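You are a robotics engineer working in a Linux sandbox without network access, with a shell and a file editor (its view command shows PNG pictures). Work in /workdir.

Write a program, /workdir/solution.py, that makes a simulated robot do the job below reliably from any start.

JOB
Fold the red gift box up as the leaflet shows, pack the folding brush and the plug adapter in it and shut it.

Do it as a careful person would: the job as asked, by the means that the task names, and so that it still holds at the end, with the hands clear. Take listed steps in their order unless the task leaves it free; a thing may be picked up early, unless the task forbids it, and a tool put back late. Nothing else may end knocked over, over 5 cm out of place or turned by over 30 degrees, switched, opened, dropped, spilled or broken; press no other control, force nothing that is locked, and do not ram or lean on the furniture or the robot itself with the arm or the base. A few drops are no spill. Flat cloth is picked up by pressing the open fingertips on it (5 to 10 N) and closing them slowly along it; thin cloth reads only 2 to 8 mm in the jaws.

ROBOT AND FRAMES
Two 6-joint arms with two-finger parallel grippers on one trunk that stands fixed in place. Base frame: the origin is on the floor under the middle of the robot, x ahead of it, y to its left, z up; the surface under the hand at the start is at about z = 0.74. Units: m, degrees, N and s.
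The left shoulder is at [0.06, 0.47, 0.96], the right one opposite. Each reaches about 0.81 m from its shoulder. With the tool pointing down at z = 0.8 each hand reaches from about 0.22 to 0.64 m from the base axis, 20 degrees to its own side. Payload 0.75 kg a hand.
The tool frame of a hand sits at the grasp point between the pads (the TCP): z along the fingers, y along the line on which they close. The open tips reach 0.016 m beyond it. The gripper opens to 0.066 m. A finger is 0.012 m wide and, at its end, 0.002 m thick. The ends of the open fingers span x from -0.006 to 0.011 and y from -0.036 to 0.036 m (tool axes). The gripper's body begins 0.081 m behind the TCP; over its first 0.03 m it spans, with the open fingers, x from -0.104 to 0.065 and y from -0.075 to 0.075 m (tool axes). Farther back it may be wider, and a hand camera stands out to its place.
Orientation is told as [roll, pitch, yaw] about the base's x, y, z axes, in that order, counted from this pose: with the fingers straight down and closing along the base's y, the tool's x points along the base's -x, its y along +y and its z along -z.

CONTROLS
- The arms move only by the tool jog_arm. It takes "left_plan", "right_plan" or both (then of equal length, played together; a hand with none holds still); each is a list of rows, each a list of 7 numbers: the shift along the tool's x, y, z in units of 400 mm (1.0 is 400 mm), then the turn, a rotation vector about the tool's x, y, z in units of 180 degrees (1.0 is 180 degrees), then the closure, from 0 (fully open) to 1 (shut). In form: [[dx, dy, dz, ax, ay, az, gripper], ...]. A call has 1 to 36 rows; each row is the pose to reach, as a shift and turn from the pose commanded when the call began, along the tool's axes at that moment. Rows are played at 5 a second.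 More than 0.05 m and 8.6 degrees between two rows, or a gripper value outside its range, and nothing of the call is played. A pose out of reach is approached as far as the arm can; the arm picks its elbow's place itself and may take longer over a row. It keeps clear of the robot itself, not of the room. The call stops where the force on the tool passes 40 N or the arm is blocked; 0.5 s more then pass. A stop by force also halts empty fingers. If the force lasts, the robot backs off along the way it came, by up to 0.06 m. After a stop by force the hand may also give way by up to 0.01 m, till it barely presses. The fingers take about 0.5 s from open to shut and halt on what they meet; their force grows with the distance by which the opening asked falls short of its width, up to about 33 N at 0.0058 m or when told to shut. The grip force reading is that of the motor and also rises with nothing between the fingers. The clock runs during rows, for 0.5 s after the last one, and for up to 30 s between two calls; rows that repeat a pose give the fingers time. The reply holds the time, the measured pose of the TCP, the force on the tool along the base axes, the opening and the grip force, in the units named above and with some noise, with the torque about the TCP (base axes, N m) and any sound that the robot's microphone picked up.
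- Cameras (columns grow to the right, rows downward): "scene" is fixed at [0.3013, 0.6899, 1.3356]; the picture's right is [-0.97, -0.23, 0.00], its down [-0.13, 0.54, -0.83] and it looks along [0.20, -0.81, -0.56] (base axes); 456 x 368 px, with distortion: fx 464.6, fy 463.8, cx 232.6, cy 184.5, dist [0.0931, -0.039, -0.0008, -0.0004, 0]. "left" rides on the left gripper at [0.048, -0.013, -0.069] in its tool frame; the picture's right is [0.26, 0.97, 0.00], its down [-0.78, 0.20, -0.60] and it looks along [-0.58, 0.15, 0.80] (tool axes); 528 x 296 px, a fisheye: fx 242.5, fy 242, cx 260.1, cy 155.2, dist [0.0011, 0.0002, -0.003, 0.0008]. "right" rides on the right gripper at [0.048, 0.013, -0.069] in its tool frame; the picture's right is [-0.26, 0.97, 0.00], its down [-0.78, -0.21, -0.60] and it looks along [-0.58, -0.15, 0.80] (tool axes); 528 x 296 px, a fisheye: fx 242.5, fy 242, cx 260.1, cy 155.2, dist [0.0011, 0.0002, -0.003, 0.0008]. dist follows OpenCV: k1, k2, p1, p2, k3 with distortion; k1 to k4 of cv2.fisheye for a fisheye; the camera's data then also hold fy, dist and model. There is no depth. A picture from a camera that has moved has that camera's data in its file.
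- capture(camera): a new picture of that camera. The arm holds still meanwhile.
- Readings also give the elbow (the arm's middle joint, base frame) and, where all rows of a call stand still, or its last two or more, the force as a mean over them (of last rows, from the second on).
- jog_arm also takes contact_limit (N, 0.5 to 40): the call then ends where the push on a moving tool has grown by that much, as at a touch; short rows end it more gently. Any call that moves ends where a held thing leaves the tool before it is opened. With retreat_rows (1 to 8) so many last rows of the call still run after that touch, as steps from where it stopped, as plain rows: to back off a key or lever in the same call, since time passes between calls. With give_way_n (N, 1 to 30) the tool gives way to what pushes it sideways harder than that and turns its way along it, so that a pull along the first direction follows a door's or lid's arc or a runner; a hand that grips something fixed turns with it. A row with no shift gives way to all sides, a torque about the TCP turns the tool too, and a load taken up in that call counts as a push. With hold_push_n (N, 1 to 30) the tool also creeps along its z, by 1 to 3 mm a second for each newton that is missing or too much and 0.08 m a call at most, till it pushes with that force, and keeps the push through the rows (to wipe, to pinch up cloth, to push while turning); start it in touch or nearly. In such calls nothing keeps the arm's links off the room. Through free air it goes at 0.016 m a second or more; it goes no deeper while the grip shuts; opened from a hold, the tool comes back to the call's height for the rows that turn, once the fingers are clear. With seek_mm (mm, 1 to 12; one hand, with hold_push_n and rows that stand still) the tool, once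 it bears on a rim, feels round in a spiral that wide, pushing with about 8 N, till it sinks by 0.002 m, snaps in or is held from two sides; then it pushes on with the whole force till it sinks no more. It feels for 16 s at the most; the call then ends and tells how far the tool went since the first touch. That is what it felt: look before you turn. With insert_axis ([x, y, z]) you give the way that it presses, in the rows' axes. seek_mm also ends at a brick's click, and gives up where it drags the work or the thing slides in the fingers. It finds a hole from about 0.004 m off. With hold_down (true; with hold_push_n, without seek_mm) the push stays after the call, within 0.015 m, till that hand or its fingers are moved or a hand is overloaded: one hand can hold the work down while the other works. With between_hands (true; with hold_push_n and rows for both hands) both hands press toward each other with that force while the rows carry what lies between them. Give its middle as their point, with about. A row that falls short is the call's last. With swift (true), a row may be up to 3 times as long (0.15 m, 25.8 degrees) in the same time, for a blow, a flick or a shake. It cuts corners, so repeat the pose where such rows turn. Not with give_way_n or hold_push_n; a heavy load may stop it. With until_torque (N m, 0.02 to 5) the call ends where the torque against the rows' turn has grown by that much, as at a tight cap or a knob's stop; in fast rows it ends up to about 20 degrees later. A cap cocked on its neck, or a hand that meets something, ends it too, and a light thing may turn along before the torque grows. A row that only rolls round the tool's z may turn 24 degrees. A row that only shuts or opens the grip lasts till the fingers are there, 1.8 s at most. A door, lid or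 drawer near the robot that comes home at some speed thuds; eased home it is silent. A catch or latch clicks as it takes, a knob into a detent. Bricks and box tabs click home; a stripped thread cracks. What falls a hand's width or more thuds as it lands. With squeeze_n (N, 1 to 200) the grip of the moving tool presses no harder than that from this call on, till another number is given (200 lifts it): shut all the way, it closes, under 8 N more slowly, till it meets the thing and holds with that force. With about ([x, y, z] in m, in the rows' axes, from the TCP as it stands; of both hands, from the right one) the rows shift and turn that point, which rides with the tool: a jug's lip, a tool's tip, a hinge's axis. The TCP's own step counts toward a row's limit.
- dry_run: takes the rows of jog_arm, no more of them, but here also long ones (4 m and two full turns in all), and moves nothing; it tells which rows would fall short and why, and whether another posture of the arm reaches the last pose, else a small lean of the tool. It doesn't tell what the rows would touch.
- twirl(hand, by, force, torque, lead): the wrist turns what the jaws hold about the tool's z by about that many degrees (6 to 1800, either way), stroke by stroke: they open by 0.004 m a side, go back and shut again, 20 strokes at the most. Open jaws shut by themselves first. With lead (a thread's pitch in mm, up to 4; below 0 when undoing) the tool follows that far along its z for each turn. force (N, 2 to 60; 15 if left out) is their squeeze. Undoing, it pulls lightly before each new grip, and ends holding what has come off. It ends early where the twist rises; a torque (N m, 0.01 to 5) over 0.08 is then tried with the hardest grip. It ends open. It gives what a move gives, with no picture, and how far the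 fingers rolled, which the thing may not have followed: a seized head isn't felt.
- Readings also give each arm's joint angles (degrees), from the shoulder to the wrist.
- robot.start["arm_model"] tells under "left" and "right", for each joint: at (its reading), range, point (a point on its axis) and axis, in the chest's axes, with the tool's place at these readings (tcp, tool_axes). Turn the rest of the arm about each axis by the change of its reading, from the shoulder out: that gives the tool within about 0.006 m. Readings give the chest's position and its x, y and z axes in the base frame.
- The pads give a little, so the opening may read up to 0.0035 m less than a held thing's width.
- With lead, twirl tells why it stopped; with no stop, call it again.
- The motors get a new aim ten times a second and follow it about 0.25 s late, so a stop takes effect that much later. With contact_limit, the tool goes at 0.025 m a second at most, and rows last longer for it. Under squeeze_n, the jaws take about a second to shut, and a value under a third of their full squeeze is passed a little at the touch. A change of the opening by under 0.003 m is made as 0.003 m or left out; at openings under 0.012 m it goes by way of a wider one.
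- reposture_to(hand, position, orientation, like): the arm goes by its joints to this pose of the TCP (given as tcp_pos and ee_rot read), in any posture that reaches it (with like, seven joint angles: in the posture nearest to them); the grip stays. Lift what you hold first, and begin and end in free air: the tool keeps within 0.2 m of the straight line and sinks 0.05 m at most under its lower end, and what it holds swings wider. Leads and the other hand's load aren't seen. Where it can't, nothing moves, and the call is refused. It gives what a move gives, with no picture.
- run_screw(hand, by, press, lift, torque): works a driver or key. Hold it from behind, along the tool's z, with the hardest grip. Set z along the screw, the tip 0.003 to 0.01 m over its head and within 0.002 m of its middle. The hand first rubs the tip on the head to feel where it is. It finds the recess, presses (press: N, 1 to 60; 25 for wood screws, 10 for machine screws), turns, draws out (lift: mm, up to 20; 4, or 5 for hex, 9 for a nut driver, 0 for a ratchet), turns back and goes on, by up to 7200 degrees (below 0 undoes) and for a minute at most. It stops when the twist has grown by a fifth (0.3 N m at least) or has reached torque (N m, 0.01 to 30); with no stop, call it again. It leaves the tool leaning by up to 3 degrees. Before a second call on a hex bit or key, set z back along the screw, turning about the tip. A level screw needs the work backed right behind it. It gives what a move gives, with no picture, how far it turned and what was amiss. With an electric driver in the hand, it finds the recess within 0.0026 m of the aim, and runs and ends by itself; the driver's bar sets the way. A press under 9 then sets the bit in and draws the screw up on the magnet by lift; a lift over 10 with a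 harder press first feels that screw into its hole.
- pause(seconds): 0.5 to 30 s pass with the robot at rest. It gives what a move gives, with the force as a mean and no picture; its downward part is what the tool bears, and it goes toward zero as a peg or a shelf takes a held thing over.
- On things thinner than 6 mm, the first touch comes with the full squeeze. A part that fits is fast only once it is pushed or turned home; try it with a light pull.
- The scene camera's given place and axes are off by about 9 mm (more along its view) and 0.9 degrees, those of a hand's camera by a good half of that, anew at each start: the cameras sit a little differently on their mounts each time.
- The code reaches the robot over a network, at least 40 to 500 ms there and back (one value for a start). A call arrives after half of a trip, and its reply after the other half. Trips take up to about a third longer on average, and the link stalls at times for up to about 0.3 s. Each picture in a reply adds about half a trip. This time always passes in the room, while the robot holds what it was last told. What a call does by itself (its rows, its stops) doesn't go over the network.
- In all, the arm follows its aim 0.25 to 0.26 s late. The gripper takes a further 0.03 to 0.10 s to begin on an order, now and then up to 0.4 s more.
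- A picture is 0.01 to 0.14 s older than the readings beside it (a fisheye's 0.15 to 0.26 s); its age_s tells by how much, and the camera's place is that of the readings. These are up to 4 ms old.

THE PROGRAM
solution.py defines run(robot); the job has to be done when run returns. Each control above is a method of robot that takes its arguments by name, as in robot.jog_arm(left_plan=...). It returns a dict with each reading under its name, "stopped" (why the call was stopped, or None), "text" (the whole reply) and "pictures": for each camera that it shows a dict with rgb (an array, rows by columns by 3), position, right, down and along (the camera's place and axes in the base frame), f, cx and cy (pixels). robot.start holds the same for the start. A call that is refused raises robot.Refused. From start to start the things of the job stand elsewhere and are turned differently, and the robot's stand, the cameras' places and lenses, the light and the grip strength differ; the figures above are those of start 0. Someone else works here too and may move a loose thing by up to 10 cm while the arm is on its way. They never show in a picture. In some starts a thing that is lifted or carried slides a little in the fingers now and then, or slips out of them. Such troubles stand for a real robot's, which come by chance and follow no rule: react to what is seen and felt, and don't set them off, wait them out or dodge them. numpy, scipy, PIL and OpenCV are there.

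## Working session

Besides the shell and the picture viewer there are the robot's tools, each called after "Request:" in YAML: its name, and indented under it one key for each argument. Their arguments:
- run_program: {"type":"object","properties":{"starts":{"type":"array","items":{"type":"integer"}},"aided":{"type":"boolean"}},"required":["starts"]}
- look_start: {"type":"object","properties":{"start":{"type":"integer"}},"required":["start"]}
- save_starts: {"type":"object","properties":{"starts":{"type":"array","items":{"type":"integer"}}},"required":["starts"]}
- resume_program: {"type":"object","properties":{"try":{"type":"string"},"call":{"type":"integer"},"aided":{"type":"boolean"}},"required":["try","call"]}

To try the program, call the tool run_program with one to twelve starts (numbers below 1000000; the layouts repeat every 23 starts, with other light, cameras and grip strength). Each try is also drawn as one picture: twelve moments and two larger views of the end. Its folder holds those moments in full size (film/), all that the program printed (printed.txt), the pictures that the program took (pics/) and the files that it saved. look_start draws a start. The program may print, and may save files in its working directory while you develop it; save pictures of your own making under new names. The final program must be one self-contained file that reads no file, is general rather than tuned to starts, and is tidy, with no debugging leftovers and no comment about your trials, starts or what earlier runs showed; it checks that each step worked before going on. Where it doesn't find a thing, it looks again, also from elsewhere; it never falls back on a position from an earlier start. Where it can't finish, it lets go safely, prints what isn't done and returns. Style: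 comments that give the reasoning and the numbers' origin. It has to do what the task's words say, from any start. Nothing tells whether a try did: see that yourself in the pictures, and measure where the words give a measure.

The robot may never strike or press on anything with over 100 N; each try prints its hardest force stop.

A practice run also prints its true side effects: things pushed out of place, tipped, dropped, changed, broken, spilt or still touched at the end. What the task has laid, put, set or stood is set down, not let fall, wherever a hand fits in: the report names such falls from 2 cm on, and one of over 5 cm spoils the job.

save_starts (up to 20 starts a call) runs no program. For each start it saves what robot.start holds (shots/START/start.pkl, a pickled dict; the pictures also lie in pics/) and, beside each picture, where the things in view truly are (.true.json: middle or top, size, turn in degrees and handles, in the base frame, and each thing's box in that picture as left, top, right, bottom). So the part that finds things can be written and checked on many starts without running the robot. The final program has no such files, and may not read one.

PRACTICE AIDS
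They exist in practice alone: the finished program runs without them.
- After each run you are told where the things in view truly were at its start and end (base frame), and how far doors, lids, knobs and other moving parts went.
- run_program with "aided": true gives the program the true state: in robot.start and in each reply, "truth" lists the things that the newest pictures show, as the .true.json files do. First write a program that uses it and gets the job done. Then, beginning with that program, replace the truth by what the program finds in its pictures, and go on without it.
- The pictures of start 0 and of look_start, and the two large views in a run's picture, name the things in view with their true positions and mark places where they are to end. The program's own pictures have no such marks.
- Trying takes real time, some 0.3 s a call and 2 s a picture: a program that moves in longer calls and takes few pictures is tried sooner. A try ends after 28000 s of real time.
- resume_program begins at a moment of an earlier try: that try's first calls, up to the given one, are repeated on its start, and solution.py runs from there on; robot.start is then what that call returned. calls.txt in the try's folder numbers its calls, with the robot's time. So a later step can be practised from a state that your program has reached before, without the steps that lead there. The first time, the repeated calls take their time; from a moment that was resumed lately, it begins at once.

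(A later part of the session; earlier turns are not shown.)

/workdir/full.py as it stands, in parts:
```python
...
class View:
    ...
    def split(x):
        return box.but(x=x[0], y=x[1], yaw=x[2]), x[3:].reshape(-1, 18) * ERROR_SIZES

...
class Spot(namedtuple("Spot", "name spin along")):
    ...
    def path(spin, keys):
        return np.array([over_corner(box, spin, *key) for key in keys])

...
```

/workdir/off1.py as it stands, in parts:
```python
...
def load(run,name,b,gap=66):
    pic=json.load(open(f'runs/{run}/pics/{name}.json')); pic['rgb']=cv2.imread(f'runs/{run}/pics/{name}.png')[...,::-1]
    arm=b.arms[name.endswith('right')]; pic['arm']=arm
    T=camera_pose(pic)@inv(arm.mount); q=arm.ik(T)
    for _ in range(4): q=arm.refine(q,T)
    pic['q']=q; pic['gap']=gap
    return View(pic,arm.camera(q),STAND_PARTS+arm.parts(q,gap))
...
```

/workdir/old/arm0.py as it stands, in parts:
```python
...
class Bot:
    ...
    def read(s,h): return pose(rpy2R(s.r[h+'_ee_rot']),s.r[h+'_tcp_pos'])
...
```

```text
truly, at the end (base frame, m): red gift box left lid wing middle [0.377, -0.036, 0.778], turned to 88.1 degrees (shut 90.0, open 0.0); red gift box left side middle [0.379, -0.04, 0.77], turned to 89.4 degrees (shut 90.0, open 0.0); red gift box left back ear middle [0.322, 0.0, 0.77], turned to 89.6 degrees (shut 90.0, open 0.0); red gift box right lid wing middle [0.409, 0.136, 0.778], turned to 88.1 degrees (shut 90.0, open 0.0); red gift box lid middle [0.39, 0.051, 0.799], turned to 90.5 degrees (shut 90.0, open 0.0); red gift box back wall middle [0.33, 0.062, 0.77], turned to 89.4 degrees (shut 90.0, open 0.0); red gift box right side middle [0.412, 0.14, 0.77], turned to 89.3 degrees (shut 90.0, open 0.0); red gift box wall top middle [0.458,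 0.038, 0.799], turned to 81.6 degrees (shut 90.0, open 0.0); short finger middle [0.465, 0.195, 0.76], turned -90.0 degrees; long finger middle [0.465, 0.245, 0.766], turned -90.0 degrees; red gift box inner wall middle [0.454, 0.039, 0.771], turned to 97.6 degrees (shut 90.0, open 0.0); red gift box front wall middle [0.461, 0.038, 0.77], turned to 89.6 degrees (shut 90.0, open 0.0); long finger middle [0.515, 0.195, 0.766], turned -90.0 degrees; short finger middle [0.515, 0.245, 0.76], turned -90.0 degrees; long finger middle [0.565, 0.195, 0.766], turned -90.0 degrees; short finger middle [0.565, 0.245, 0.76], turned -90.0 degrees
truly, parts that move: red gift box wall top turns from 90 (shut) to 0 (open) degrees: -0 at the start, -0 to 98.4 on the way, 81.6 at the end; red gift box inner wall turns from 90 (shut) to 0 (open) degrees: -0 at the start, -0 to 107.6 on the way, 97.6 at the end; red gift box front wall turns from 90 (shut) to 0 (open) degrees: -0 at the start, -0 to 90.5 on the way, 89.6 at the end; red gift box right front ear turns from 90 (shut) to 0 (open) degrees: -0 at the start, -20.1 to 150.7 on the way, 89.6 at the end; red gift box left front ear turns from 90 (shut) to 0 (open) degrees: -0 at the start, -30.8 to 148.5 on the way, 89.6 at the end; red gift box right side turns from 90 (shut) to 0 (open) degrees: -0 at the start, -0 to 145.4 on the way, 89.3 at the end; red gift box left side turns from 90 (shut) to 0 (open) degrees: -0 at the start, -0 to 149.3 on the way, 89.4 at the end; red gift box left back ear turns from 90 (shut) to 0 (open) degrees: 0 at the start, -31.1 to 149.6 on the way, 89.6 at the end
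The box is folded, packed and shut.

start 703326: the program ran to its end; ended at 1501 s after 828 calls; force stops 0; side effects: none; picture: runs/132_start703326/film.png
truly, at the start (base frame, m): red gift box middle [0.32, -0.137, 0.741], turned -17.0 degrees; folding brush middle [0.612, 0.048, 0.75], turned 28.0 degrees; red gift box inside top [0.321, -0.135, 0.743], turned -17.0 degrees; plug adapter middle [0.554, -0.162, 0.751], turned 149.0 degrees; red gift box lid middle [0.375, 0.04, 0.741], turned to -0.0 degrees (shut 90.0, open 0.0); red gift box left lid wing middle [0.272, 0.075, 0.741], turned to 0.0 degrees (shut 90.0, open 0.0); red gift box lid flap middle [0.4, 0.122, 0.741], turned to -0.0 degrees (shut 90.0, open 0.0); red gift box back wall middle [0.348, -0.046, 0.741], turned to -0.0 degrees (shut 90.0, open 0.0); red gift box left back ear middle [0.233, -0.013, 0.741], turned to 0.0 degrees (shut 90.0, open 0.0); red gift box right lid wing middle [0.479, 0.011, 0.741], turned to 0.0 degrees (shut 90.0, open 0.0); red gift box right back ear middle [0.462, -0.084, 0.741], turned to 0.0 degrees (shut 90.0, open 0.0); short finger middle [0.465, 0.245, 0.76], turned -90.0 degrees; red gift box left side middle [0.206, -0.102, 0.741], turned to -0.0 degrees (shut 90.0, open 0.0); red gift box right front ear middle [0.408, -0.261, 0.741], turned to -0.0 degrees (shut 90.0, open 0.0); long finger middle [0.515, 0.245, 0.766], turned -90.0 degrees; red gift box right side middle [0.435, -0.172, 0.741], turned to -0.0 degrees (shut 90.0, open 0.0)
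truly, at the end (base frame, m): red gift box left lid wing middle [0.379, -0.021, 0.776], turned to 88.2 degrees (shut 90.0, open 0.0); red gift box right lid wing middle [0.409, 0.152, 0.776], turned to 88.2 degrees (shut 90.0, open 0.0); red gift box lid middle [0.391, 0.066, 0.797], turned to 92.6 degrees (shut 90.0, open 0.0); red gift box left side middle [0.382, -0.025, 0.77], turned to 89.4 degrees (shut 90.0, open 0.0); red gift box left back ear middle [0.325, 0.014, 0.77], turned to 89.5 degrees (shut 90.0, open 0.0); red gift box back wall middle [0.331, 0.077, 0.77], turned to 88.4 degrees (shut 90.0, open 0.0); red gift box right side middle [0.413, 0.155, 0.77], turned to 89.6 degrees (shut 90.0, open 0.0); red gift box wall top middle [0.46, 0.054, 0.799], turned to 82.5 degrees (shut 90.0, open 0.0); short finger middle [0.465, 0.245, 0.76], turned -90.0 degrees; red gift box inner wall middle [0.457, 0.055, 0.771], turned to 96.7 degrees (shut 90.0, open 0.0); long finger middle [0.465, 0.295, 0.766], turned -90.0 degrees; red gift box front wall middle [0.464, 0.054, 0.77], turned to 89.6 degrees (shut 90.0, open 0.0); long finger middle [0.515, 0.245, 0.766], turned -90.0 degrees; short finger middle [0.515, 0.295, 0.76], turned -90.0 degrees; long finger middle [0.565, 0.245, 0.766], turned -90.0 degrees; short finger middle [0.565, 0.295, 0.76], turned -90.0 degrees
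truly, parts that move: red gift box lid turns from 90 (shut) to 0 (open) degrees: -0 at the start, -1.4 to 92.6 on the way, 92.6 at the end; red gift box left lid wing turns from 90 (shut) to 0 (open) degrees: 0 at the start, 0 to 123.6 on the way, 88.2 at the end; red gift box lid flap turns from 90 (shut) to 0 (open) degrees: -0 at the start, -5.5 to 130.4 on the way, 87.4 at the end; red gift box back wall turns from 90 (shut) to 0 (open) degrees: -0 at the start, -1.2 to 90.4 on the way, 88.4 at the end; red gift box left back ear turns from 90 (shut) to 0 (open) degrees: 0 at the start, -30.1 to 149.4 on the way, 89.5 at the end; red gift box right lid wing turns from 90 (shut) to 0 (open) degrees: 0 at the start, 0 to 126.2 on the way, 88.2 at the end; red gift box right back ear turns from 90 (shut) to 0 (open) degrees: 0 at the start, -37.5 to 148.3 on the way, 89.5 at the end; red gift box left side turns from 90 (shut) to 0 (open) degrees: -0 at the start, -0 to 149.1 on the way, 89.4 at the end
The box is folded, packed and shut.

start 720140: the program ran to its end; ended at 1586 s after 855 calls; force stops 0; side effects: none; picture: runs/132_start720140/film.png
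truly, at the start (base frame, m): red gift box middle [0.38, -0.289, 0.741], turned -18.0 degrees; folding brush middle [0.582, 0.061, 0.75], turned 111.0 degrees; red gift box inside top [0.38, -0.287, 0.743], turned -18.0 degrees; plug adapter middle [0.607, -0.234, 0.751], turned -154.0 degrees; lamp lens middle [0.437, 0.585, 0.753], turned -90.0 degrees; medium roller middle [0.509, 0.584, 0.771], turned -90.0 degrees; heat dial middle [0.437, 0.646, 0.748], turned -50.0 degrees; small roller middle [0.509, 0.646, 0.771], turned -90.0 degrees; small roller middle [0.437, 0.709, 0.771], turned -90.0 degrees; air baffle middle [0.47, 0.485, 0.752], turned -90.0 degrees; medium roller middle [0.509, 0.709, 0.771], turned -90.0 degrees; large roller middle [0.581, 0.584, 0.771], turned -90.0 degrees; large roller middle [0.581, 0.646, 0.771], turned -90.0 degrees; center button middle [0.45, 0.405, 0.749], turned -90.0 degrees; pin tub middle [0.427, 0.792, 0.757], turned -90.0 degrees; small roller middle [0.581, 0.709, 0.771], turned -90.0 degrees
truly, at the end (base frame, m): red gift box right back ear middle [0.329, 0.075, 0.77], turned to 89.5 degrees (shut 90.0, open 0.0); red gift box right lid wing middle [0.388, 0.1, 0.777], turned to 88.2 degrees (shut 90.0, open 0.0); red gift box left back ear middle [0.327, -0.05, 0.77], turned to 89.5 degrees (shut 90.0, open 0.0); red gift box left lid wing middle [0.386, -0.076, 0.777], turned to 88.2 degrees (shut 90.0, open 0.0); red gift box right side middle [0.393, 0.104, 0.77], turned to 89.5 degrees (shut 90.0, open 0.0); red gift box lid middle [0.384, 0.012, 0.798], turned to 92.9 degrees (shut 90.0, open 0.0); red gift box left side middle [0.39, -0.08, 0.77], turned to 89.6 degrees (shut 90.0, open 0.0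); red gift box back wall middle [0.324, 0.013, 0.77], turned to 87.9 degrees (shut 90.0, open 0.0); red gift box wall top middle [0.455, 0.011, 0.799], turned to 81.2 degrees (shut 90.0, open 0.0); short finger middle [0.465, 0.145, 0.76], turned -90.0 degrees; long finger middle [0.465, 0.195, 0.766], turned -90.0 degrees; red gift box inner wall middle [0.451, 0.011, 0.771], turned to 98.0 degrees (shut 90.0, open 0.0); red gift box front wall middle [0.458, 0.011, 0.77], turned to 89.6 degrees (shut 90.0, open 0.0); long finger middle [0.515, 0.145, 0.766], turned -90.0 degrees; short finger middle [0.515, 0.195, 0.76], turned -90.0 degrees; long finger middle [0.565, 0.145, 0.766], turned -90.0 degrees
truly, parts that move: red gift box left side turns from 90 (shut) to 0 (open) degrees: -0 at the start, -0 to 150.1 on the way, 89.6 at the end; red gift box front wall turns from 90 (shut) to 0 (open) degrees: -0 at the start, -0 to 90.5 on the way, 89.6 at the end; red gift box left front ear turns from 90 (shut) to 0 (open) degrees: -0 at the start, -33.8 to 149.5 on the way, 89.6 at the end; red gift box back wall turns from 90 (shut) to 0 (open) degrees: -0 at the start, -1.2 to 90.4 on the way, 87.9 at the end; red gift box left back ear turns from 90 (shut) to 0 (open) degrees: 0 at the start, -34.1 to 149 on the way, 89.5 at the end; red gift box left lid wing turns from 90 (shut) to 0 (open) degrees: 0 at the start, 0 to 134.6 on the way, 88.2 at the end; red gift box lid turns from 90 (shut) to 0 (open) degrees: -0 at the start, -1.3 to 92.9 on the way, 92.9 at the end; red gift box lid flap turns from 90 (shut) to 0 (open) degrees: -0 at the start, -5.5 to 130.9 on the way, 87 at the end
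The box is folded, packed and shut.

start 736954: the program ran to its end; ended at 1655 s after 786 calls; force stops 0; side effects: none; picture: runs/132_start736954/film.png
truly, at the start (base frame, m): red gift box middle [0.302, -0.042, 0.741], turned -10.0 degrees; folding brush middle [0.585, 0.054, 0.75], turned -45.0 degrees; red gift box inside top [0.302, -0.04, 0.743], turned -10.0 degrees; plug adapter middle [0.584, -0.211, 0.751], turned 41.0 degrees; red gift box right lid wing middle [0.44, 0.126, 0.741], turned to 0.0 degrees (shut 90.0, open 0.0); red gift box lid middle [0.333, 0.141, 0.741], turned to -0.0 degrees (shut 90.0, open 0.0); short finger middle [0.465, 0.245, 0.76], turned -90.0 degrees; red gift box lid flap middle [0.347, 0.225, 0.741], turned to -0.0 degrees (shut 90.0, open 0.0); red gift box back wall middle [0.318, 0.052, 0.741], turned to -0.0 degrees (shut 90.0, open 0.0); red gift box right back ear middle [0.436, 0.029, 0.741], turned to 0.0 degrees (shut 90.0, open 0.0); long finger middle [0.515, 0.245, 0.766], turned -90.0 degrees; long finger middle [0.465, 0.295, 0.766], turned -90.0 degrees; red gift box inner wall middle [0.276, -0.198, 0.741], turned to -0.0 degrees (shut 90.0, open 0.0); red gift box left lid wing middle [0.227, 0.162, 0.741], turned to 0.0 degrees (shut 90.0, open 0.0); red gift box wall top middle [0.281, -0.168, 0.741], turned to -0.0 degrees (shut 90.0, open 0.0); short finger middle [0.515, 0.295, 0.76], turned -90.0 degrees
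truly, at the end (base frame, m): red gift box left lid wing middle [0.365, -0.011, 0.777], turned to 88.2 degrees (shut 90.0, open 0.0); red gift box right lid wing middle [0.397, 0.161, 0.777], turned to 88.1 degrees (shut 90.0, open 0.0); red gift box lid middle [0.378, 0.076, 0.798], turned to 91.8 degrees (shut 90.0, open 0.0); red gift box left side middle [0.368, -0.016, 0.77], turned to 89.8 degrees (shut 90.0, open 0.0); red gift box left back ear middle [0.311, 0.025, 0.77], turned to 89.5 degrees (shut 90.0, open 0.0); red gift box back wall middle [0.318, 0.087, 0.77], turned to 88.4 degrees (shut 90.0, open 0.0); red gift box right side middle [0.401, 0.165, 0.77], turned to 89.3 degrees (shut 90.0, open 0.0); red gift box wall top middle [0.447, 0.063, 0.799], turned to 81.6 degrees (shut 90.0, open 0.0); red gift box lid flap middle [0.439, 0.064, 0.774], turned to 88.2 degrees (shut 90.0, open 0.0); red gift box inner wall middle [0.443, 0.064, 0.771], turned to 97.6 degrees (shut 90.0, open 0.0); short finger middle [0.465, 0.245, 0.76], turned -90.0 degrees; red gift box front wall middle [0.45, 0.062, 0.77], turned to 89.6 degrees (shut 90.0, open 0.0); long finger middle [0.465, 0.295, 0.766], turned -90.0 degrees; long finger middle [0.515, 0.245, 0.766], turned -90.0 degrees; short finger middle [0.515, 0.295, 0.76], turned -90.0 degrees; long finger middle [0.565, 0.245, 0.766], turned -90.0 degrees
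truly, parts that move: red gift box right lid wing turns from 90 (shut) to 0 (open) degrees: 0 at the start, 0 to 140.8 on the way, 88.1 at the end; red gift box lid turns from 90 (shut) to 0 (open) degrees: -0 at the start, -1.5 to 91.8 on the way, 91.8 at the end; red gift box lid flap turns from 90 (shut) to 0 (open) degrees: -0 at the start, -4.4 to 126.8 on the way, 88.2 at the end; red gift box back wall turns from 90 (shut) to 0 (open) degrees: -0 at the start, -1.1 to 90.4 on the way, 88.4 at the end; red gift box right back ear turns from 90 (shut) to 0 (open) degrees: 0 at the start, -19.6 to 149.1 on the way, 89.5 at the end; red gift box inner wall turns from 90 (shut) to 0 (open) degrees: -0 at the start, -0 to 109.6 on the way, 97.6 at the end; red gift box left lid wing turns from 90 (shut) to 0 (open) degrees: 0 at the start, 0 to 122 on the way, 88.2 at the end; red gift box wall top turns from 90 (shut) to 0 (open) degrees: -0 at the start, -0.1 to 98.5 on the way, 81.6 at the end
The box is folded, packed and shut.
```

```bash
cd /workdir; cat mont.py; python mont.py 132; cat src/pack.py src/room.py
```

```text
import sys,glob,numpy as np,cv2,os
tiles=[]
for d in sorted(glob.glob('runs/%s_start*'%sys.argv[1])):
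    P=sorted([p for p in glob.glob(d+'/pics/*.png') if 'scene' not in p],key=lambda p:int(os.path.basename(p).split('_')[0]))
    def teal(im):
        b,g,r=[im[...,k].astype(float) for k in range(3)]; return ((g-r)/(g+25)>.4)&(b>r)&(g>50)
    def crop(im,c,s=80):
        im=cv2.copyMakeBorder(im,s,s,s,s,0); x,y=int(c[0])+s,int(c[1])+s; return cv2.resize(im[y-s:y+s,x-s:x+s],(200,200))
    best=None
    for p in P[::-1][4:]:
        im=cv2.imread(p); m=teal(im); n,lab,st,ce=cv2.connectedComponentsWithStats(m.astype(np.uint8))
        if n<2: continue
        k=1+st[1:,4].argmax()
        if st[k,4]<500: continue
        ring=cv2.dilate((lab==k).astype(np.uint8),np.ones((31,31)))>0
        if ((im[...,2].astype(int)-im[...,1]>25)&ring).sum()<1200: continue
        c=crop(im,ce[k]); w=(c.min(2)>0.6*c.max(2))&(c.min(2)>90)
        wn=w[50:150,50:150].sum()
        if best is None or wn>best[0]: best=(wn,c,p)
        if len(P)-P.index(p)>18: break
    a=best[1].copy(); cv2.putText(a,d.split('start')[1]+' #'+os.path.basename(best[2])[:-4],(3,14),0,.45,(0,255,255),1)
    im=cv2.imread(P[-2]); red=(im[...,2].astype(int)-im[...,1]>50); n,lab,st,ce=cv2.connectedComponentsWithStats(red.astype(np.uint8)); k=1+st[1:,4].argmax()
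    tiles.append(np.hstack([a,crop(im,ce[k],95)]))
while len(tiles)%3: tiles.append(tiles[0]*0)
cv2.imwrite('mont.png',np.vstack([np.hstack(tiles[i:i+3]) for i in range(0,len(tiles),3)]))


# ----------------------------------------------------------------- packing

# The items lie side by side, clear of where the wings and the flap come down. The fingers
# widen upward: at the back they pass between the ears, and at the front they have to lean
# off the wall, so the adapter is set down on one edge.
SLOTS = {BRUSH.name: [move(0, 38, CARD)],
         ADAPTER.name: [move(x, -17, CARD + 2) @ turn(0, -8) for x in (-30, 30)]}
FLOOR = mm(-82, -49), mm(82, 68)   # corners of the floor's part that the wings and the flap leave free


def grasp(lean, roll, spin, skew=0):
    """The hand across an item, in its frame, with the lowest fingertip corner 4 mm over the table."""
    up = 4 + 6 * np.abs(np.sin(np.radians(lean))) + 28 * np.abs(np.sin(np.radians(roll)))
    return (turn(2, skew) @ move(-5 * np.tan(np.radians(lean)), 0, up) @ turn(1, lean) @ turn(0, roll)
            @ turn(2, spin) @ DOWN @ FINGERTIP)


def off_table(G):
    return G[apply(G, np.vstack(BLOCK_POINTS))[..., 2].min(1) > 0.008]


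def grasp_table(*ranges):
    """Grasps from the most upright and square on."""
    lean, roll, spin, skew = np.array(list(product(*ranges))).T
    order = np.argsort(np.abs(lean) + 2 * np.abs(roll) + 2 * np.abs(skew), kind="stable")
    return off_table(grasp(lean, roll, spin, skew)[order])


# The first fit between the box's walls; the others reach farther and do for sliding an item nearer.
NEAT_GRASPS = grasp_table(range(-30, 31, 5), (-6, 0, 6), (0, 180), (0,))
FAR_GRASPS = grasp_table(range(-50, 51, 5), (-12, -6, 0, 6, 12), (0, 180), range(-30, 31, 10))


def down_onto(T):
    return np.stack([move(0, 0, 45) @ T, T], -3)


def reachable(arm, T, grasps, things, spare, most):
    """The numbers of the first few grasps that the arm can make on an item at T."""
    # At full stretch the joints change fast, and the last look may yet move the aim outward by 5 mm.
    farther = turn(2, arm.heading(T[:3, 3]))[:3, 0] * 0.005
    joints, stretched = (arm.ik(down_onto(S @ grasps)) for S in (T, pose(p=farther) @ T))
    return list(islice((k for k in np.flatnonzero((arm.slack(joints) > spare) & (arm.slack(stretched) > 3))
                        if arm.clearance(joints[k], 66, things).min() > 3), most))


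def near(T, distance):
    return np.linalg.norm(CELLS - T[:3, 3], axis=-1) < distance


def lies_well(bench, name):
    """Whether an item is in the box and in nothing's way: the brush has to leave the adapter its room."""
    if name not in bench.boxed:
        return False
    points = item_points(KINDS[name][0], bench.boxed[name])[:, :2]
    leaves_room = ADAPTER.name in bench.boxed or points[:, 1].min() > 0.008
    return np.all((points > FLOOR[0]) & (points < FLOOR[1])) and leaves_room


def packed(bench, name):
    """One that has fallen into the box is taken up and set down anew, unless that fails time and again."""
    return lies_well(bench, name) and (name in bench.laid or bench.failures > 3)


def unbox(bench, item):
    """From now on the box stays where it is, and an item in it is treated like one on the table."""
    if item.name in bench.boxed:
        bench.items[item.name] = bench.box.pose @ bench.boxed.pop(item.name)


def locate(bench, item):
    """Find an item, from close by where it last was and then all over the table. Gives it as it lies."""
    unbox(bench, item)
    last, found, views = bench.items.get(item.name), None, []
    if last is not None:
        for arm in sorted(bench.arms, key=lambda arm: np.linalg.norm(last[:3, 3] - arm.shoulder)):
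            bench.aim_camera(arm, last[:3, 3], distance=250, slope=22)
            views.append(bench.view(arm))
            if found := bench.note_item(item, views, near(last, 0.15)):
                break
    for x in (580, 430, 290, 650):
        found = found or bench.note_item(item, bench.sweep(x))
    if not found:
        raise Trouble(f"the {item.name} was not found")
    T = inv(bench.box.pose) @ bench.items[item.name]
    if np.all(np.abs(T[:2, 3]) < mm(88, 62)):
        bench.boxed[item.name] = move(0, 0, CARD) @ T
        del bench.items[item.name]
    return found


def close_in(bench, arm, item, G, gap):
    """Bring the hand down to an item, after a last look from just above it. Gives the item's pose."""
    T = bench.items[item.name]
    bench.clear_for(arm, down_onto(T @ G), gap)
    bench.reach(arm, down_onto(T @ G)[0], 66)
    arm.busy = True
    seen, score = find_item(item, [bench.view(arm)], near(T, 0.13), T)
    seen = min(seen, seen @ turn(2, 180), key=lambda S: apart(S, T)[1])
    seen[2, 3] = T[2, 3]
    # From so close an item may be hard to make out; if search after search finds it there, that counts for more.
    if apart(seen, T)[0] < 0.014 and apart(seen, T)[1] < 15:
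        T = seen if score > item.least else T
    elif score > item.least or bench.failures < 3:
        raise Trouble(f"the {item.name} is not where it was")
    bench.go(arm, *down_onto(T @ G), gap=gap, hold=1)
    return T


def take(bench, arm, item, G, gap, askew):
    """Grip an item. `askew` is by how much (mm) it may be wider in the fingers than it is."""
    bench.items[item.name] = close_in(bench, arm, item, G, gap)
    if not -5 < bench.grip(arm, arm.goal, 25) - item.size[1] < askew:
        raise Trouble(f"the {item.name} was not gripped by its sides")
    arm.load = inv(G) @ move(0, 0, item.size[2] / 2), np.array([item.reach, item.size[1] / 2, item.size[2] / 2])
    bench.laid.discard(item.name)
    return bench.items.pop(item.name)


def carry(bench, arm, item, G, origin, goal, move_there, play):
    """Bring the held item to `goal` and open by `play`; if the way fails with it still in the hand, put it back."""
    try:
        move_there()
    except Trouble:
        goal = arm.now @ inv(G)
        goal[2, 3] = TABLE
        if arm.gap > item.size[1] - 6:
            goal = origin
            bench.reach(arm, down_onto(goal @ G)[0])
            bench.go(arm, goal @ G, hold=1)
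        else:
            bench.fallen.add(item.name)
        raise
    finally:
        bench.items[item.name], arm.load = goal, None
    bench.release(arm, min(arm.gap + play, 66))


def with_box(bench, things):
    return np.vstack([things, apply(bench.box.pose, bench.box.points())])


def low_distance(points):
    """The distance map of what is low enough to be in a sliding thing's way."""
    return distance_map(points[points[:, 2] < TABLE + 0.07])


def plan_slide(bench, item, things, wanted, grasps=FAR_GRASPS, turns=range(-80, 81, 20)):
    """An arm, its grasp and the item's path over the table to the nearest place that is wanted; or None."""
    T, distance = bench.items[item.name], low_distance(things)

    def margin(T):
        points = item_points(item, T)
        return min(distance[cells_of(points)].min(), 1000 * (points[..., 1].min() - bench.edge) - 20)

    offers = [(arm, grasps[k]) for arm in bench.arms for k in reachable(arm, T, grasps, things, 3, 12)]
    moves = sorted(product(range(30, 200, 20), range(0, 360, 20), turns), key=lambda m: m[0] + abs(m[2]))
    for far, heading, turned in moves * bool(offers):
        goal = pose(p=turn(2, heading)[:3, 0] * far / 1000) @ T @ turn(2, turned)
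        path = polyline([T, goal], 0.012, 4)
        if margin(goal) > 20 and margin(path) > min(margin(T), 10) - 2 and wanted(goal):
            for arm, G in offers:
                q = arm.ik(np.array([*path, move(0, 0, 45) @ goal]) @ G)
                if arm.slack(q) > 3 and arm.clearance(q, 66, things).min() > 3:
                    return arm, G, path


def slide(bench, item, arm, G, path):
    """Move an item along the table between the fingers."""
    bench.clear_for(arm, path @ G, 66)
    carry(bench, arm, item, G, take(bench, arm, item, G, 66, 22), path[-1],
          lambda: bench.go(arm, *move(0, 0, 3) @ path[1:] @ G, path[-1] @ G, hold=1), 30)
    bench.leave(arm, down_onto(path[-1] @ G)[0])


def drag(bench, item, arm, G, path):
    """Draw an item along the table with the fingertips on its top."""
    close_in(bench, arm, item, G, 16)
    bench.go(arm, arm.goal, push=7, hold=1)
    bench.items[item.name] = path[-1]
    bench.go(arm, *path[1:] @ G, push=2 * unit((path[-1] - path[0])[:3, 3]) - 7 * Z, hold=1)
    bench.leave(arm, down_onto(path[-1] @ G)[0])


def make_room(bench, options, stops):
    """Slide an item aside so that the box gets to a good place by fewer stops. Tells whether that could be done."""
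    lying = bench.lying()
    for group in [[item] for item in lying[::-1]] + [lying] * (len(lying) > 1):
        places = bench.better_place(options, bench.scenery(*group))
        if not places or len(places) >= stops:
            continue
        way = bench.plan(places[-1], options, bench.scenery(*group)).way
        swept = np.vstack([*apply(polyline([bench.box.pose, *places], 0.012, 3), bench.box.points()),
                           *apply(places[-1] @ way.poses, hand_points(way.gap))])
        distance = low_distance(swept)

        def room(item, T):
            return distance[cells_of(item_points(item, T))].min()

        crowding = [locate(bench, item) for item in group if room(item, bench.items[item.name]) < 20]
        plans = [plan_slide(bench, item, with_box(bench, bench.scenery(item)), lambda T: room(item, T) > 30)
                 for item in crowding]
        for item, plan in zip(crowding, plans):
            # Moving only one of two is worth a try only where the box has no way at all.
            if plan and (all(plans) or stops == np.inf):
                slide(bench, item, *plan)
                return True
    return False


def fits_in(bench, item):
    """A test of whether the hand's poses in the box's frame are clear of its walls and, nearly, of the other item."""
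    card = raised(bench.box)
    others = np.vstack([card] + [item_points(other, bench.boxed[other.name]) for other in ITEMS
                                 if other.name in bench.boxed and other.name != item.name])
    return lambda poses, gap: hand_distance(poses, gap, card).min() > 3 and hand_distance(poses, gap, others).min() > -3


def fitting_grasps(bench, item):
    """The grasps with which the item fits into a slot, each with its ways down there."""
    fits, fitting = fits_in(bench, item), []
    for G in NEAT_GRASPS:
        # The way down is nearer to the box's middle than the slot is.
        ways = [move(0, -200 * slot[1, 3] * np.array([1, 1, 0]), [80, 30, 0]) @ slot @ turn(2, flip) @ G
                for slot, flip in product(SLOTS[item.name], (0, 180))]
        fitting.append((G, [poses for poses in ways if fits(poses, item.size[1] + 6)]))
    return [(G, ways) for G, ways in fitting if ways]


def presses_on(item, tilts, places=(0,)):
    """The nearly shut fingertips on the item's top, at places along it that are shares of its length."""
    return off_table(np.array([pressing((place * item.size[0], 0, item.size[2]), heading, tilt, spin, 16)
                               for place, tilt, heading, spin in product(places, tilts, range(0, 360, 15), (0, 180))]))


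def clear_box_of(bench, item, arm, G, path):
    """Move the box out of the way of an item's slide."""
    q, card = arm.ik(down_onto(path[::2] @ G).reshape(-1, 4, 4)), bench.box.points()[::2]
    distance = distance_map(item_points(item, path).reshape(-1, 3))

    def suits(_, frame):
        points = apply(frame, card)
        return distance[cells_of(points)].min() > 30 and arm.clearance(q, 66, points).min() > 10

    bench.station([Way(None, np.array([move(0, 0, 80) @ turn(2, spin) @ DOWN]), 66, suits=suits) for spin in (0, 180)])


def fetch(bench, item, fitting):
    """Slide an item to where one of the fitting grasps can be made; if it is too far to be gripped, drag it nearer."""
    neat, around = np.reshape([G for G, _ in fitting[:22]], (-1, 4, 4)), bench.scenery(item)
    presses = presses_on(item, (20, 30, 40, 50, 60), (0, -0.3, 0.3))
    for means, later, spare, how in ((slide, neat, 14, ()), (drag, FAR_GRASPS, 12, (presses, [0]))):
        for things in (with_box(bench, around), around):
            def wanted(T):
                return any(reachable(arm, T, later, things, spare, 1) for arm in bench.arms)

            if plan := plan_slide(bench, item, things, wanted, *how):
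                if things is around:
                    clear_box_of(bench, item, *plan)
                return means(bench, item, *plan)
    raise Trouble(f"the {item.name} lies where no hand can move it")


def packing_ways(bench, item, fitting):
    """Ways to lower the item into one of its slots, with grasps that an arm can make where it lies."""
    T, card, ways = bench.items[item.name], raised(bench.box), []
    grasps = np.reshape([G for G, _ in fitting], (-1, 4, 4))
    for arm in bench.arms:
        offers = []
        for k in reachable(arm, T, grasps, bench.scenery(item), ENOUGH, 14):
            def suits(by, frame, arm=arm, q=arm.ik(down_onto(T @ grasps[k]))):
                return by is arm and arm.clearance(q, 66, apply(frame, card)).min() > 3

            offers += [Way((grasps[k], poses), poses, item.size[1] + 6, suits=suits) for poses in fitting[k][1]]
        ways += offers[:20]
    return ways


def repacking_ways(bench, item, fitting):
    """The same for an item that has fallen into the box and lies badly there."""
    T, fits, gap = bench.boxed[item.name], fits_in(bench, item), item.size[1] + 10
    return [Way((G, poses), np.array([*down_onto(T @ G), *poses]), gap)
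            for G, ways in fitting if fits(down_onto(T @ G), np.array([66, gap])) for poses in ways][:40]


def centre(bench, item):
    """Draw an item in the box off the walls, so that the fingers fit round it."""
    T, fits = bench.boxed[item.name], fits_in(bench, item)
    goal = T.copy()
    goal[:2, 3] = mm(0, -12 * (len(bench.boxed) > 1)) - T[:2, 0] * (item.reach - item.size[0] / 2) / 2000
    path = polyline([T, goal], 0.008, 4)
    ways = [Way(G, np.array([*down_onto(T @ G), *down_onto(goal @ G)[::-1]]), 16) for G in presses_on(item, (5, 15))]
    arm, G, _ = bench.station([way for way in ways if fits(way.poses, np.array([66, 16, 16, 16]))])
    unbox(bench, item)
    drag(bench, item, arm, G, bench.box.pose @ path)
    bench.look()


def pack_item(bench, names):
    for _ in range(4):
        item = locate(bench, KINDS[names[0]][0])
        if packed(bench, item.name):
            return
        fitting, boxed = fitting_grasps(bench, item), item.name in bench.boxed
        if ways := (repacking_ways if boxed else packing_ways)(bench, item, fitting):
            break
        if boxed:
            centre(bench, item)
        else:
            fetch(bench, item, fitting)
    else:
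        raise Trouble(f"the {item.name} could not be brought within reach")
    arm, (G, poses), _ = bench.station(ways)
    unbox(bench, item)
    poses, origin = bench.box.pose @ poses, take(bench, arm, item, G, item.size[1] + 10 if boxed else 66, 5)

    def move_there():
        bench.go(arm, move(0, 0, 20) @ arm.goal)
        bench.reach(arm, poses[0])
        if arm.gap < item.size[1] - 6:
            raise Trouble(f"the {item.name} slipped out")
        bench.go(arm, *poses[1:], hold=1)
        if arm.now[2, 3] - arm.goal[2, 3] > 0.011:
            raise Trouble(f"the {item.name} did not get down to the floor")

    carry(bench, arm, item, G, origin, poses[-1] @ inv(G), move_there, 6)
    bench.laid.add(item.name)
    bench.leave(arm, move(0, 0, 80) @ arm.goal)
    # Setting one down may have shifted the other.
    for other in ITEMS:
        if other.name == item.name or other.name in bench.boxed:
            locate(bench, other)


# ---------------------------------------------------------------- the room

# The table seen from above, in cells of 4 mm.
CELL = 0.004
CELLS = np.stack(np.meshgrid(np.arange(0, 0.9, CELL), np.arange(-0.7, 0.7, CELL), TABLE, indexing="ij"), -1)[:, :, 0]


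def mean_seen(values, extra=1e-6):
    """Mean over the views that saw something; `extra` more views are taken to have seen nothing there."""
    return np.nansum(values, 0) / (np.isfinite(values).sum(0) + extra)


def brightness(view):
    return np.log(view.rgb[..., 1:].mean(2) + 10)


def greenness(view):
    """0.07 to 0.25 on the green mat, over 0.45 on the brush, under 0.025 on the rest."""
    green = (view.rgb[..., 1] - view.rgb[..., 0]) / (view.rgb[..., 1] + 25)
    # The lightest things, table and paper, are white: what they show is the camera's cast.
    light = view.rgb.min(2)
    return green - np.clip(np.median(green[light >= np.percentile(light, 90)]), -0.1, 0.1)


def table_edge(views, box):
    """y of the table's right edge: the sharpest straight fall in brightness on that side of the box."""
    light = np.array([view.at(brightness(view), CELLS) for view in views])
    falls = mean_seen(light[:, :, 2:] - light[:, :, :-2], 0.3)[int(0.25 / CELL):int(0.72 / CELL)]
    y = CELLS[0, 1:-1, 1]
    return y[np.argmax(np.median(falls, 0) * (y < box["y"] / 1000 - 0.05))]


def neighbour_heights(views):
    """Heights of what stands on the green mat next door: its cells that no picture shows green."""
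    green = np.array([view.at(greenness(view), CELLS) for view in views])
    card = mean_seen([view.at(view.vote, CELLS) for view in views]) > 0.3
    mat = (green > 0.047) & (green < 0.35)
    mostly = mean_seen(np.where(np.isfinite(green), mat, np.nan)) > 0.5
    boxes = cv2.connectedComponentsWithStats(cv2.morphologyEx(np.uint8(mostly), cv2.MORPH_OPEN, np.ones((3, 3))))[2]
    heights = np.zeros(CELLS.shape[:2])
    boxes = boxes[1:][boxes[1:, 4] * CELL ** 2 > 0.004]
    if len(boxes):
        column, row = boxes[:, :2].min(0) + 3
        # The pegs along its side are under 0.055 m high; farther in stands a bowl of 0.11 m.
        heights[row:, column:] = 0.055
        heights[row + 15:, column + 32:] = 0.12
        bare = (mat.sum(0) >= 2) | mostly | card
        heights *= cv2.morphologyEx(np.uint8(~bare), cv2.MORPH_OPEN, np.ones((3, 3))) | (heights > 0.1)
    return heights


def cells_of(points):
    index = ((points[..., :2] - CELLS[0, 0, :2]) / CELL + 0.5).astype(int)
    return tuple(np.moveaxis(np.clip(index, 0, np.subtract(CELLS.shape[:2], 1)), -1, 0))


def distance_map(points):
    """For each cell its distance (mm, below 0 inside) from what the points cover, seen from above."""
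    taken = np.zeros(CELLS.shape[:2], np.uint8)
    taken[cells_of(points)] = 1
    taken = cv2.morphologyEx(taken, cv2.MORPH_CLOSE, np.ones((5, 5)))
    outside, inside = (cv2.distanceTransform(mask, cv2.DIST_L2, 5) for mask in (1 - taken, taken))
    return 1000 * CELL * (outside - np.maximum(inside - 1, 0))


def standing_points(heights):
    """Points on the tops of what stands within the arms' reach: 12 mm apart, and all along the rims."""
    heights = cv2.dilate(heights, np.ones((5, 5)))      # blur in the pictures takes some 8 mm off the rims
    keep = heights > cv2.erode(heights, np.ones((3, 3)))
    keep[::3, ::3] = True
    tops = (CELLS + heights[..., None] * Z)[keep & (heights > 0)]
    return tops[(tops[:, 0] < 0.8) & (np.abs(tops[:, 1]) < 0.55)]
```

View /workdir/mont.png

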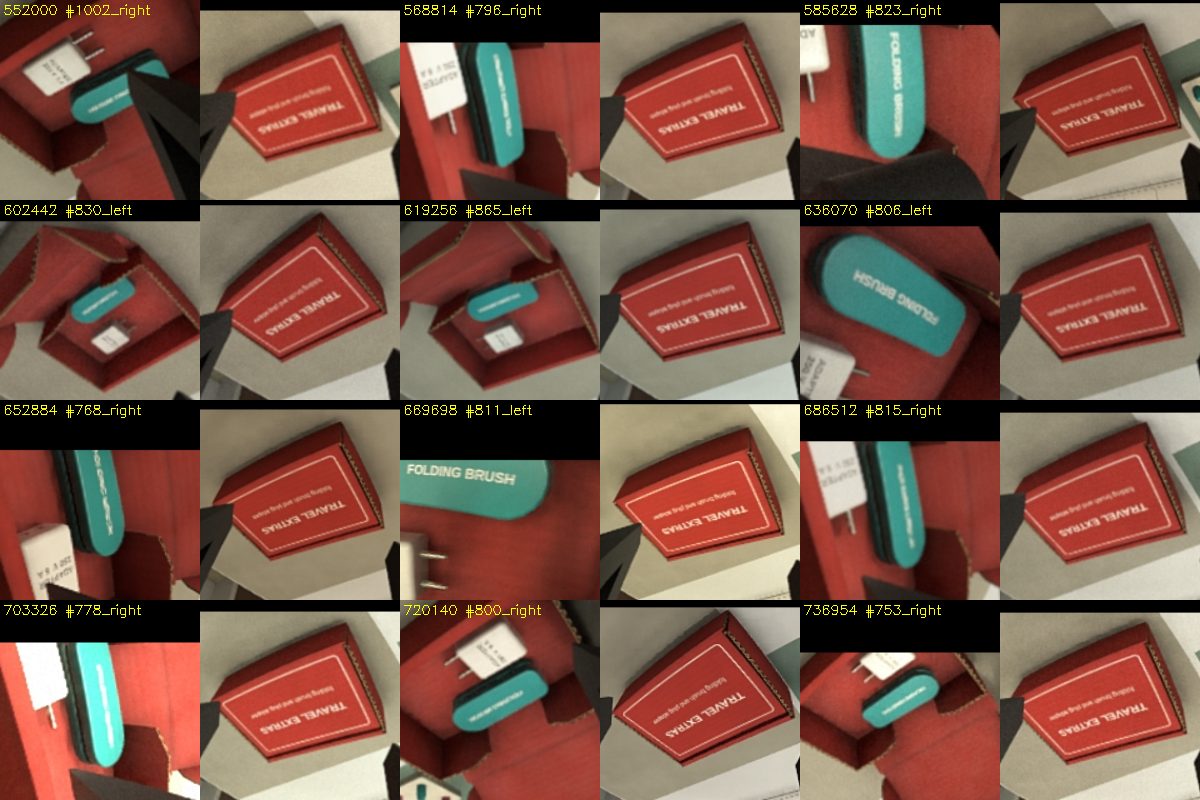

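```bash
cd /workdir; d=runs/132_start552000; cat seq.py; ls $d $d/pics | tr '\n' ' ' | cut -c1-2600; echo; head -5 $d/calls.txt | cut -c1-200; cat $d/printed.txt | cut -c1-200
```

```text
import sys,glob,numpy as np,cv2,os
d,a,b=sys.argv[1],int(sys.argv[2]),int(sys.argv[3])
P=sorted([p for p in glob.glob('runs/'+d+'/pics/*.png') if a<=int(os.path.basename(p).split('_')[0])<=b],key=lambda p:int(os.path.basename(p).split('_')[0]))
T=[]
for p in P[:24]:
    im=cv2.resize(cv2.imread(p),(320,180)); cv2.putText(im,os.path.basename(p)[:-4],(3,14),0,.45,(0,255,255),1); T.append(im)
while len(T)%4: T.append(T[0]*0)
cv2.imwrite('seq.png',np.vstack([np.hstack(T[i:i+4]) for i in range(0,len(T),4)])); print(len(P))
runs/132_start552000: calls.txt film film.png pics printed.txt solution.py  runs/132_start552000/pics: 000_left.json 000_left.png 000_right.json 000_right.png 000_scene.json 000_scene.png 003_scene.json 003_scene.png 010_left.json 010_left.png 011_right.json 011_right.png 015_left.json 015_left.png 016_right.json 016_right.png 023_left.json 023_left.png 027_left.json 027_left.png 031_left.json 031_left.png 034_left.json 034_left.png 039_left.json 039_left.png 043_left.json 043_left.png 046_left.json 046_left.png 050_left.json 050_left.png 054_left.json 054_left.png 057_left.json 057_left.png 065_right.json 065_right.png 069_right.json 069_right.png 072_right.json 072_right.png 076_right.json 076_right.png 079_right.json 079_right.png 083_right.json 083_right.png 088_right.json 088_right.png 092_right.json 092_right.png 095_right.json 095_right.png 099_right.json 099_right.png 1002_right.json 1002_right.png 1007_left.json 1007_left.png 1008_right.json 1008_right.png 1011_right.json 1011_right.png 1032_left.json 1032_left.png 1033_right.json 1033_right.png 1036_right.json 1036_right.png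 1047_left.json 1047_left.png 1048_right.json 1048_right.png 1051_right.json 1051_right.png 1059_left.json 1059_left.png 105_left.json 105_left.png 1060_right.json 1060_right.png 1064_left.json 1064_left.png 106_right.json 106_right.png 1083_right.json 1083_right.png 109_left.json 109_left.png 1106_left.json 1106_left.png 1107_right.json 1107_right.png 1111_left.json 1111_left.png 1117_left.json 1117_left.png 1118_right.json 1118_right.png 113_left.json 113_left.png 116_left.json 116_left.png 119_left.json 119_left.png 123_right.json 123_right.png 126_right.json 126_right.png 130_right.json 130_right.png 133_right.json 133_right.png 137_right.json 137_right.png 154_left.json 154_left.png 155_right.json 155_right.png 158_right.json 158_right.png 173_left.json 173_left.png 174_right.json 174_right.png 178_right.json 178_right.png 195_left.json 195_left.png 196_right.json 196_right.png 199_right.json 199_right.png 212_left.json 212_left.png 213_right.json 213_right.png 216_right.json 216_right.png 223_left.json 223_left.png 224_right.json 224_right.png 230_right.json 230_right.png 247_left.json 247_left.png 248_right.json 248_right.png 253_right.json 253_right.png 270_left.json 270_left.png 271_right.json 271_right.png 276_right.json 276_right.png 294_left.json 294_left.png 295_right.json 295_right.png 301_left.json 301_left.png 316_left.json 316_left.png 317_right.json 317_right.png 320_left.json 320_left.png 335_left.json 335_left.png 336_right.json 336_right.png 339_left.jso

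1 1.0 s reposture_to
2 2.1 s reposture_to
3 2.5 s capture
4 8.1 s jog_arm
5 9.3 s reposture_to
Starting the step over: the folding brush is not where it was.
Starting the step over: the folding brush could not be brought within reach.
Starting the step over: the folding brush could not be brought within reach.
Starting the step over: the folding brush could not be brought within reach.
Starting the step over: the folding brush could not be brought within reach.
The box is folded, packed and shut.
```

```bash
cd /workdir; d=runs/132_start552000; ls $d/pics | grep png | sort -n | awk -F_ '$1>640' | sed 's/.png//' | tr '\n' ' '; python seq.py 132_start552000 660 800
```

```text
642_right 659_left 660_right 665_right 675_left 676_right 681_left 697_left 698_right 701_left 714_left 715_right 718_left 745_left 746_right 749_left 752_left 757_left 758_right 761_left 765_left 772_right 777_right 784_right 787_right 794_right 799_left 809_left 810_right 813_right 818_left 825_right 828_left 833_right 836_left 841_right 846_right 855_left 856_right 860_right 864_left 871_right 874_left 879_right 882_left 885_left 890_right 893_left 903_left 904_right 907_right 912_left 920_right 923_left 928_right 931_left 936_right 941_right 952_left 953_right 956_right 959_right 972_left 975_right 980_left 981_right 984_right 987_right 999_left 1002_right 1007_left 1008_right 1011_right 1032_left 1033_right 1036_right 1047_left 1048_right 1051_right 1059_left 1060_right 1064_left 1083_right 1106_left 1107_right 1111_left 1117_left 1118_right 25
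```

View /workdir/seq.png

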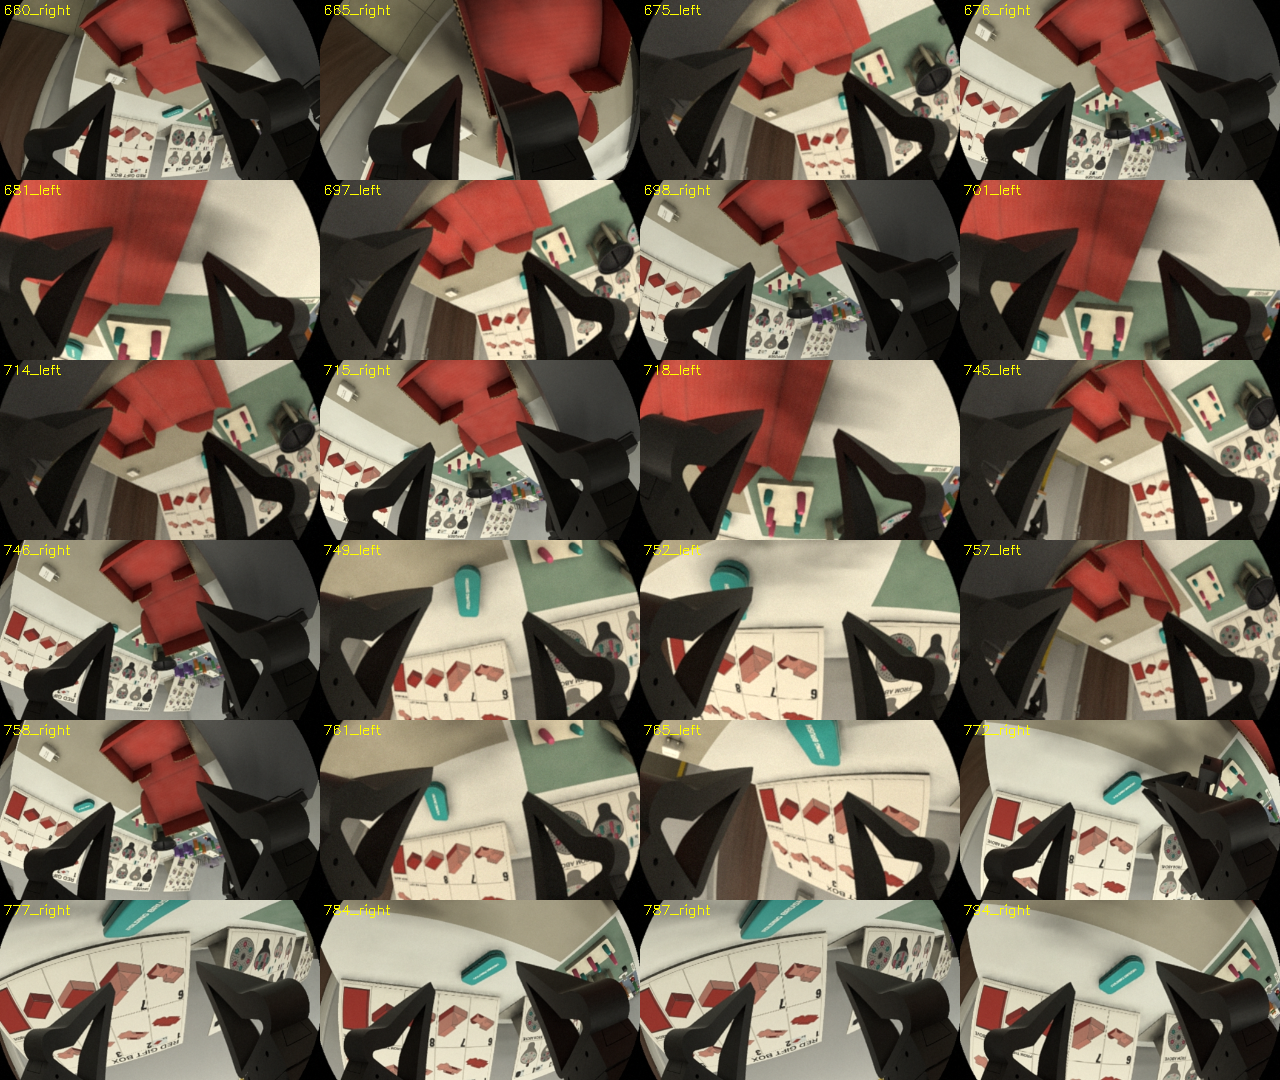

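```bash
cd /workdir; d=runs/132_start552000; cat > t.py <<'E'
import json,glob,os,numpy as np,cv2,sys
import importlib.util
spec=importlib.util.spec_from_file_location('F','full.py'); F=importlib.util.module_from_spec(spec); spec.loader.exec_module(F)
d='runs/132_start552000/pics/'
P=sorted([p for p in glob.glob(d+'*.json') if 745<=int(os.path.basename(p).split('_')[0])<=975],key=lambda p:int(os.path.basename(p).split('_')[0]))
print(open(P[0]).read()[:600])
for p in P:
    j=json.load(open(p)); im=cv2.imread(p[:-4]+'png'); b,g,r=[im[...,k].astype(float) for k in range(3)]
    m=((g-r)/(g+25)>.4)&(b>r)&(g>50); n,lab,st,ce=cv2.connectedComponentsWithStats(m.astype(np.uint8))
    if n<2: continue
    k=1+st[1:,4].argmax()
    if st[k,4]<300: continue
    K=np.array([[j['f'],0,j['cx']],[0,j.get('fy',j['f']),j['cy']],[0,0,1]])
    pts=np.argwhere(lab==k)[:,::-1].astype(float)[None]
    u=cv2.fisheye.undistortPoints(pts,K,np.array(j['dist']))[0]
    R=np.array([j['right'],j['down'],j['along']]); D=np.c_[u,np.ones(len(u))]@R; o=np.array(j['position'])
    W=o+D*((0.757-o[2])/D[:,2])[:,None]
    (cx,cy),(w,h),a=cv2.minAreaRect(np.float32(W[:,:2]*1000))
    print(os.path.basename(p)[:-5],'cam %.0f %.0f %.0f'%tuple(o*1000),'brush %.0f %.0f'%(cx,cy),'size %.0f %.0f'%(max(w,h),min(w,h)),'ang %.0f'%((a+(90 if w<h else 0))%180))
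E
python t.py; python seq.py 132_start552000 812 975
```

```text
{"position": [0.1897, 0.2194, 1.0857], "right": [0.7588, 0.6485, -0.0594], "down": [0.406, -0.3999, 0.8217], "along": [0.5092, -0.6477, -0.5667], "f": 242.5, "cx": 260.1, "cy": 155.2, "fy": 242.0, "dist": [0.0011, 0.0002, -0.003, 0.0008], "model": "fisheye", "age_s": 0.215}
749_left cam 483 147 950 brush 597 69 size 88 36 ang 156
752_left cam 521 80 846 brush 599 -2 size 38 23 ang 84
758_right cam 195 -160 1085 brush 660 -44 size 102 40 ang 159
761_left cam 483 146 947 brush 628 -14 size 92 37 ang 156
765_left cam 546 63 831 brush 639 -18 size 81 36 ang 153
772_right cam 474 -121 988 brush 651 -37 size 92 37 ang 155
777_right cam 547 -41 813 brush 666 -12 size 84 44 ang 153
784_right cam 465 -131 914 brush 645 -29 size 91 37 ang 154
787_right cam 539 -37 815 brush 667 -10 size 87 44 ang 156
794_right cam 491 -104 944 brush 650 -34 size 91 37 ang 153
799_left cam 544 60 831 brush 640 -18 size 82 36 ang 153
810_right cam 197 -157 1087 brush 661 -46 size 100 40 ang 155
813_right cam 493 -104 947 brush 650 -33 size 91 37 ang 155
818_left cam 550 66 830 brush 639 -17 size 82 36 ang 152
825_right cam 469 -118 989 brush 651 -36 size 92 37 ang 155
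828_left cam 548 66 830 brush 639 -18 size 82 36 ang 152
833_right cam 470 -118 989 brush 651 -37 size 92 37 ang 153
836_left cam 549 65 828 brush 639 -17 size 83 36 ang 153
841_right cam 470 -118 988 brush 651 -37 size 92 37 ang 154
846_right cam 569 -84 809 brush 642 -6 size 92 38 ang 152
856_right cam 198 -157 1088 brush 661 -45 size 100 40 ang 153
860_right cam 468 -131 914 brush 646 -29 size 90 38 ang 153
864_left cam 545 62 831 brush 639 -18 size 83 36 ang 151
871_right cam 470 -122 988 brush 651 -37 size 92 37 ang 152
874_left cam 549 67 831 brush 639 -17 size 82 36 ang 152
879_right cam 470 -121 988 brush 651 -36 size 92 37 ang 155
882_left cam 441 111 950 brush 631 -18 size 93 35 ang 152
885_left cam 549 68 830 brush 638 -17 size 84 36 ang 151
890_right cam 469 -120 988 brush 652 -36 size 92 37 ang 156
893_left cam 548 66 830 brush 639 -18 size 82 36 ang 151
907_right cam 461 -121 916 brush 645 -29 size 91 38 ang 153
912_left cam 547 63 830 brush 640 -19 size 81 36 ang 151
920_right cam 470 -121 989 brush 650 -37 size 91 37 ang 154
923_left cam 547 67 828 brush 636 -17 size 85 36 ang 151
928_right cam 470 -120 989 brush 651 -36 size 92 37 ang 154
931_left cam 547 66 831 brush 638 -18 size 83 36 ang 151
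936_right cam 470 -120 988 brush 651 -37 size 92 37 ang 152
941_right cam 549 -52 819 brush 648 -12 size 89 39 ang 156
952_left cam 189 220 1089 brush 520 -72 size 98 41 ang 173
953_right cam 198 -158 1088 brush 548 -89 size 100 38 ang 175
956_right cam 437 -119 972 brush 550 -83 size 78 35 ang 175
972_left cam 220 142 1124 brush 295 11 size 79 33 ang 165
975_right cam 226 -110 951 brush 316 3 size 89 35 ang 170
35
```

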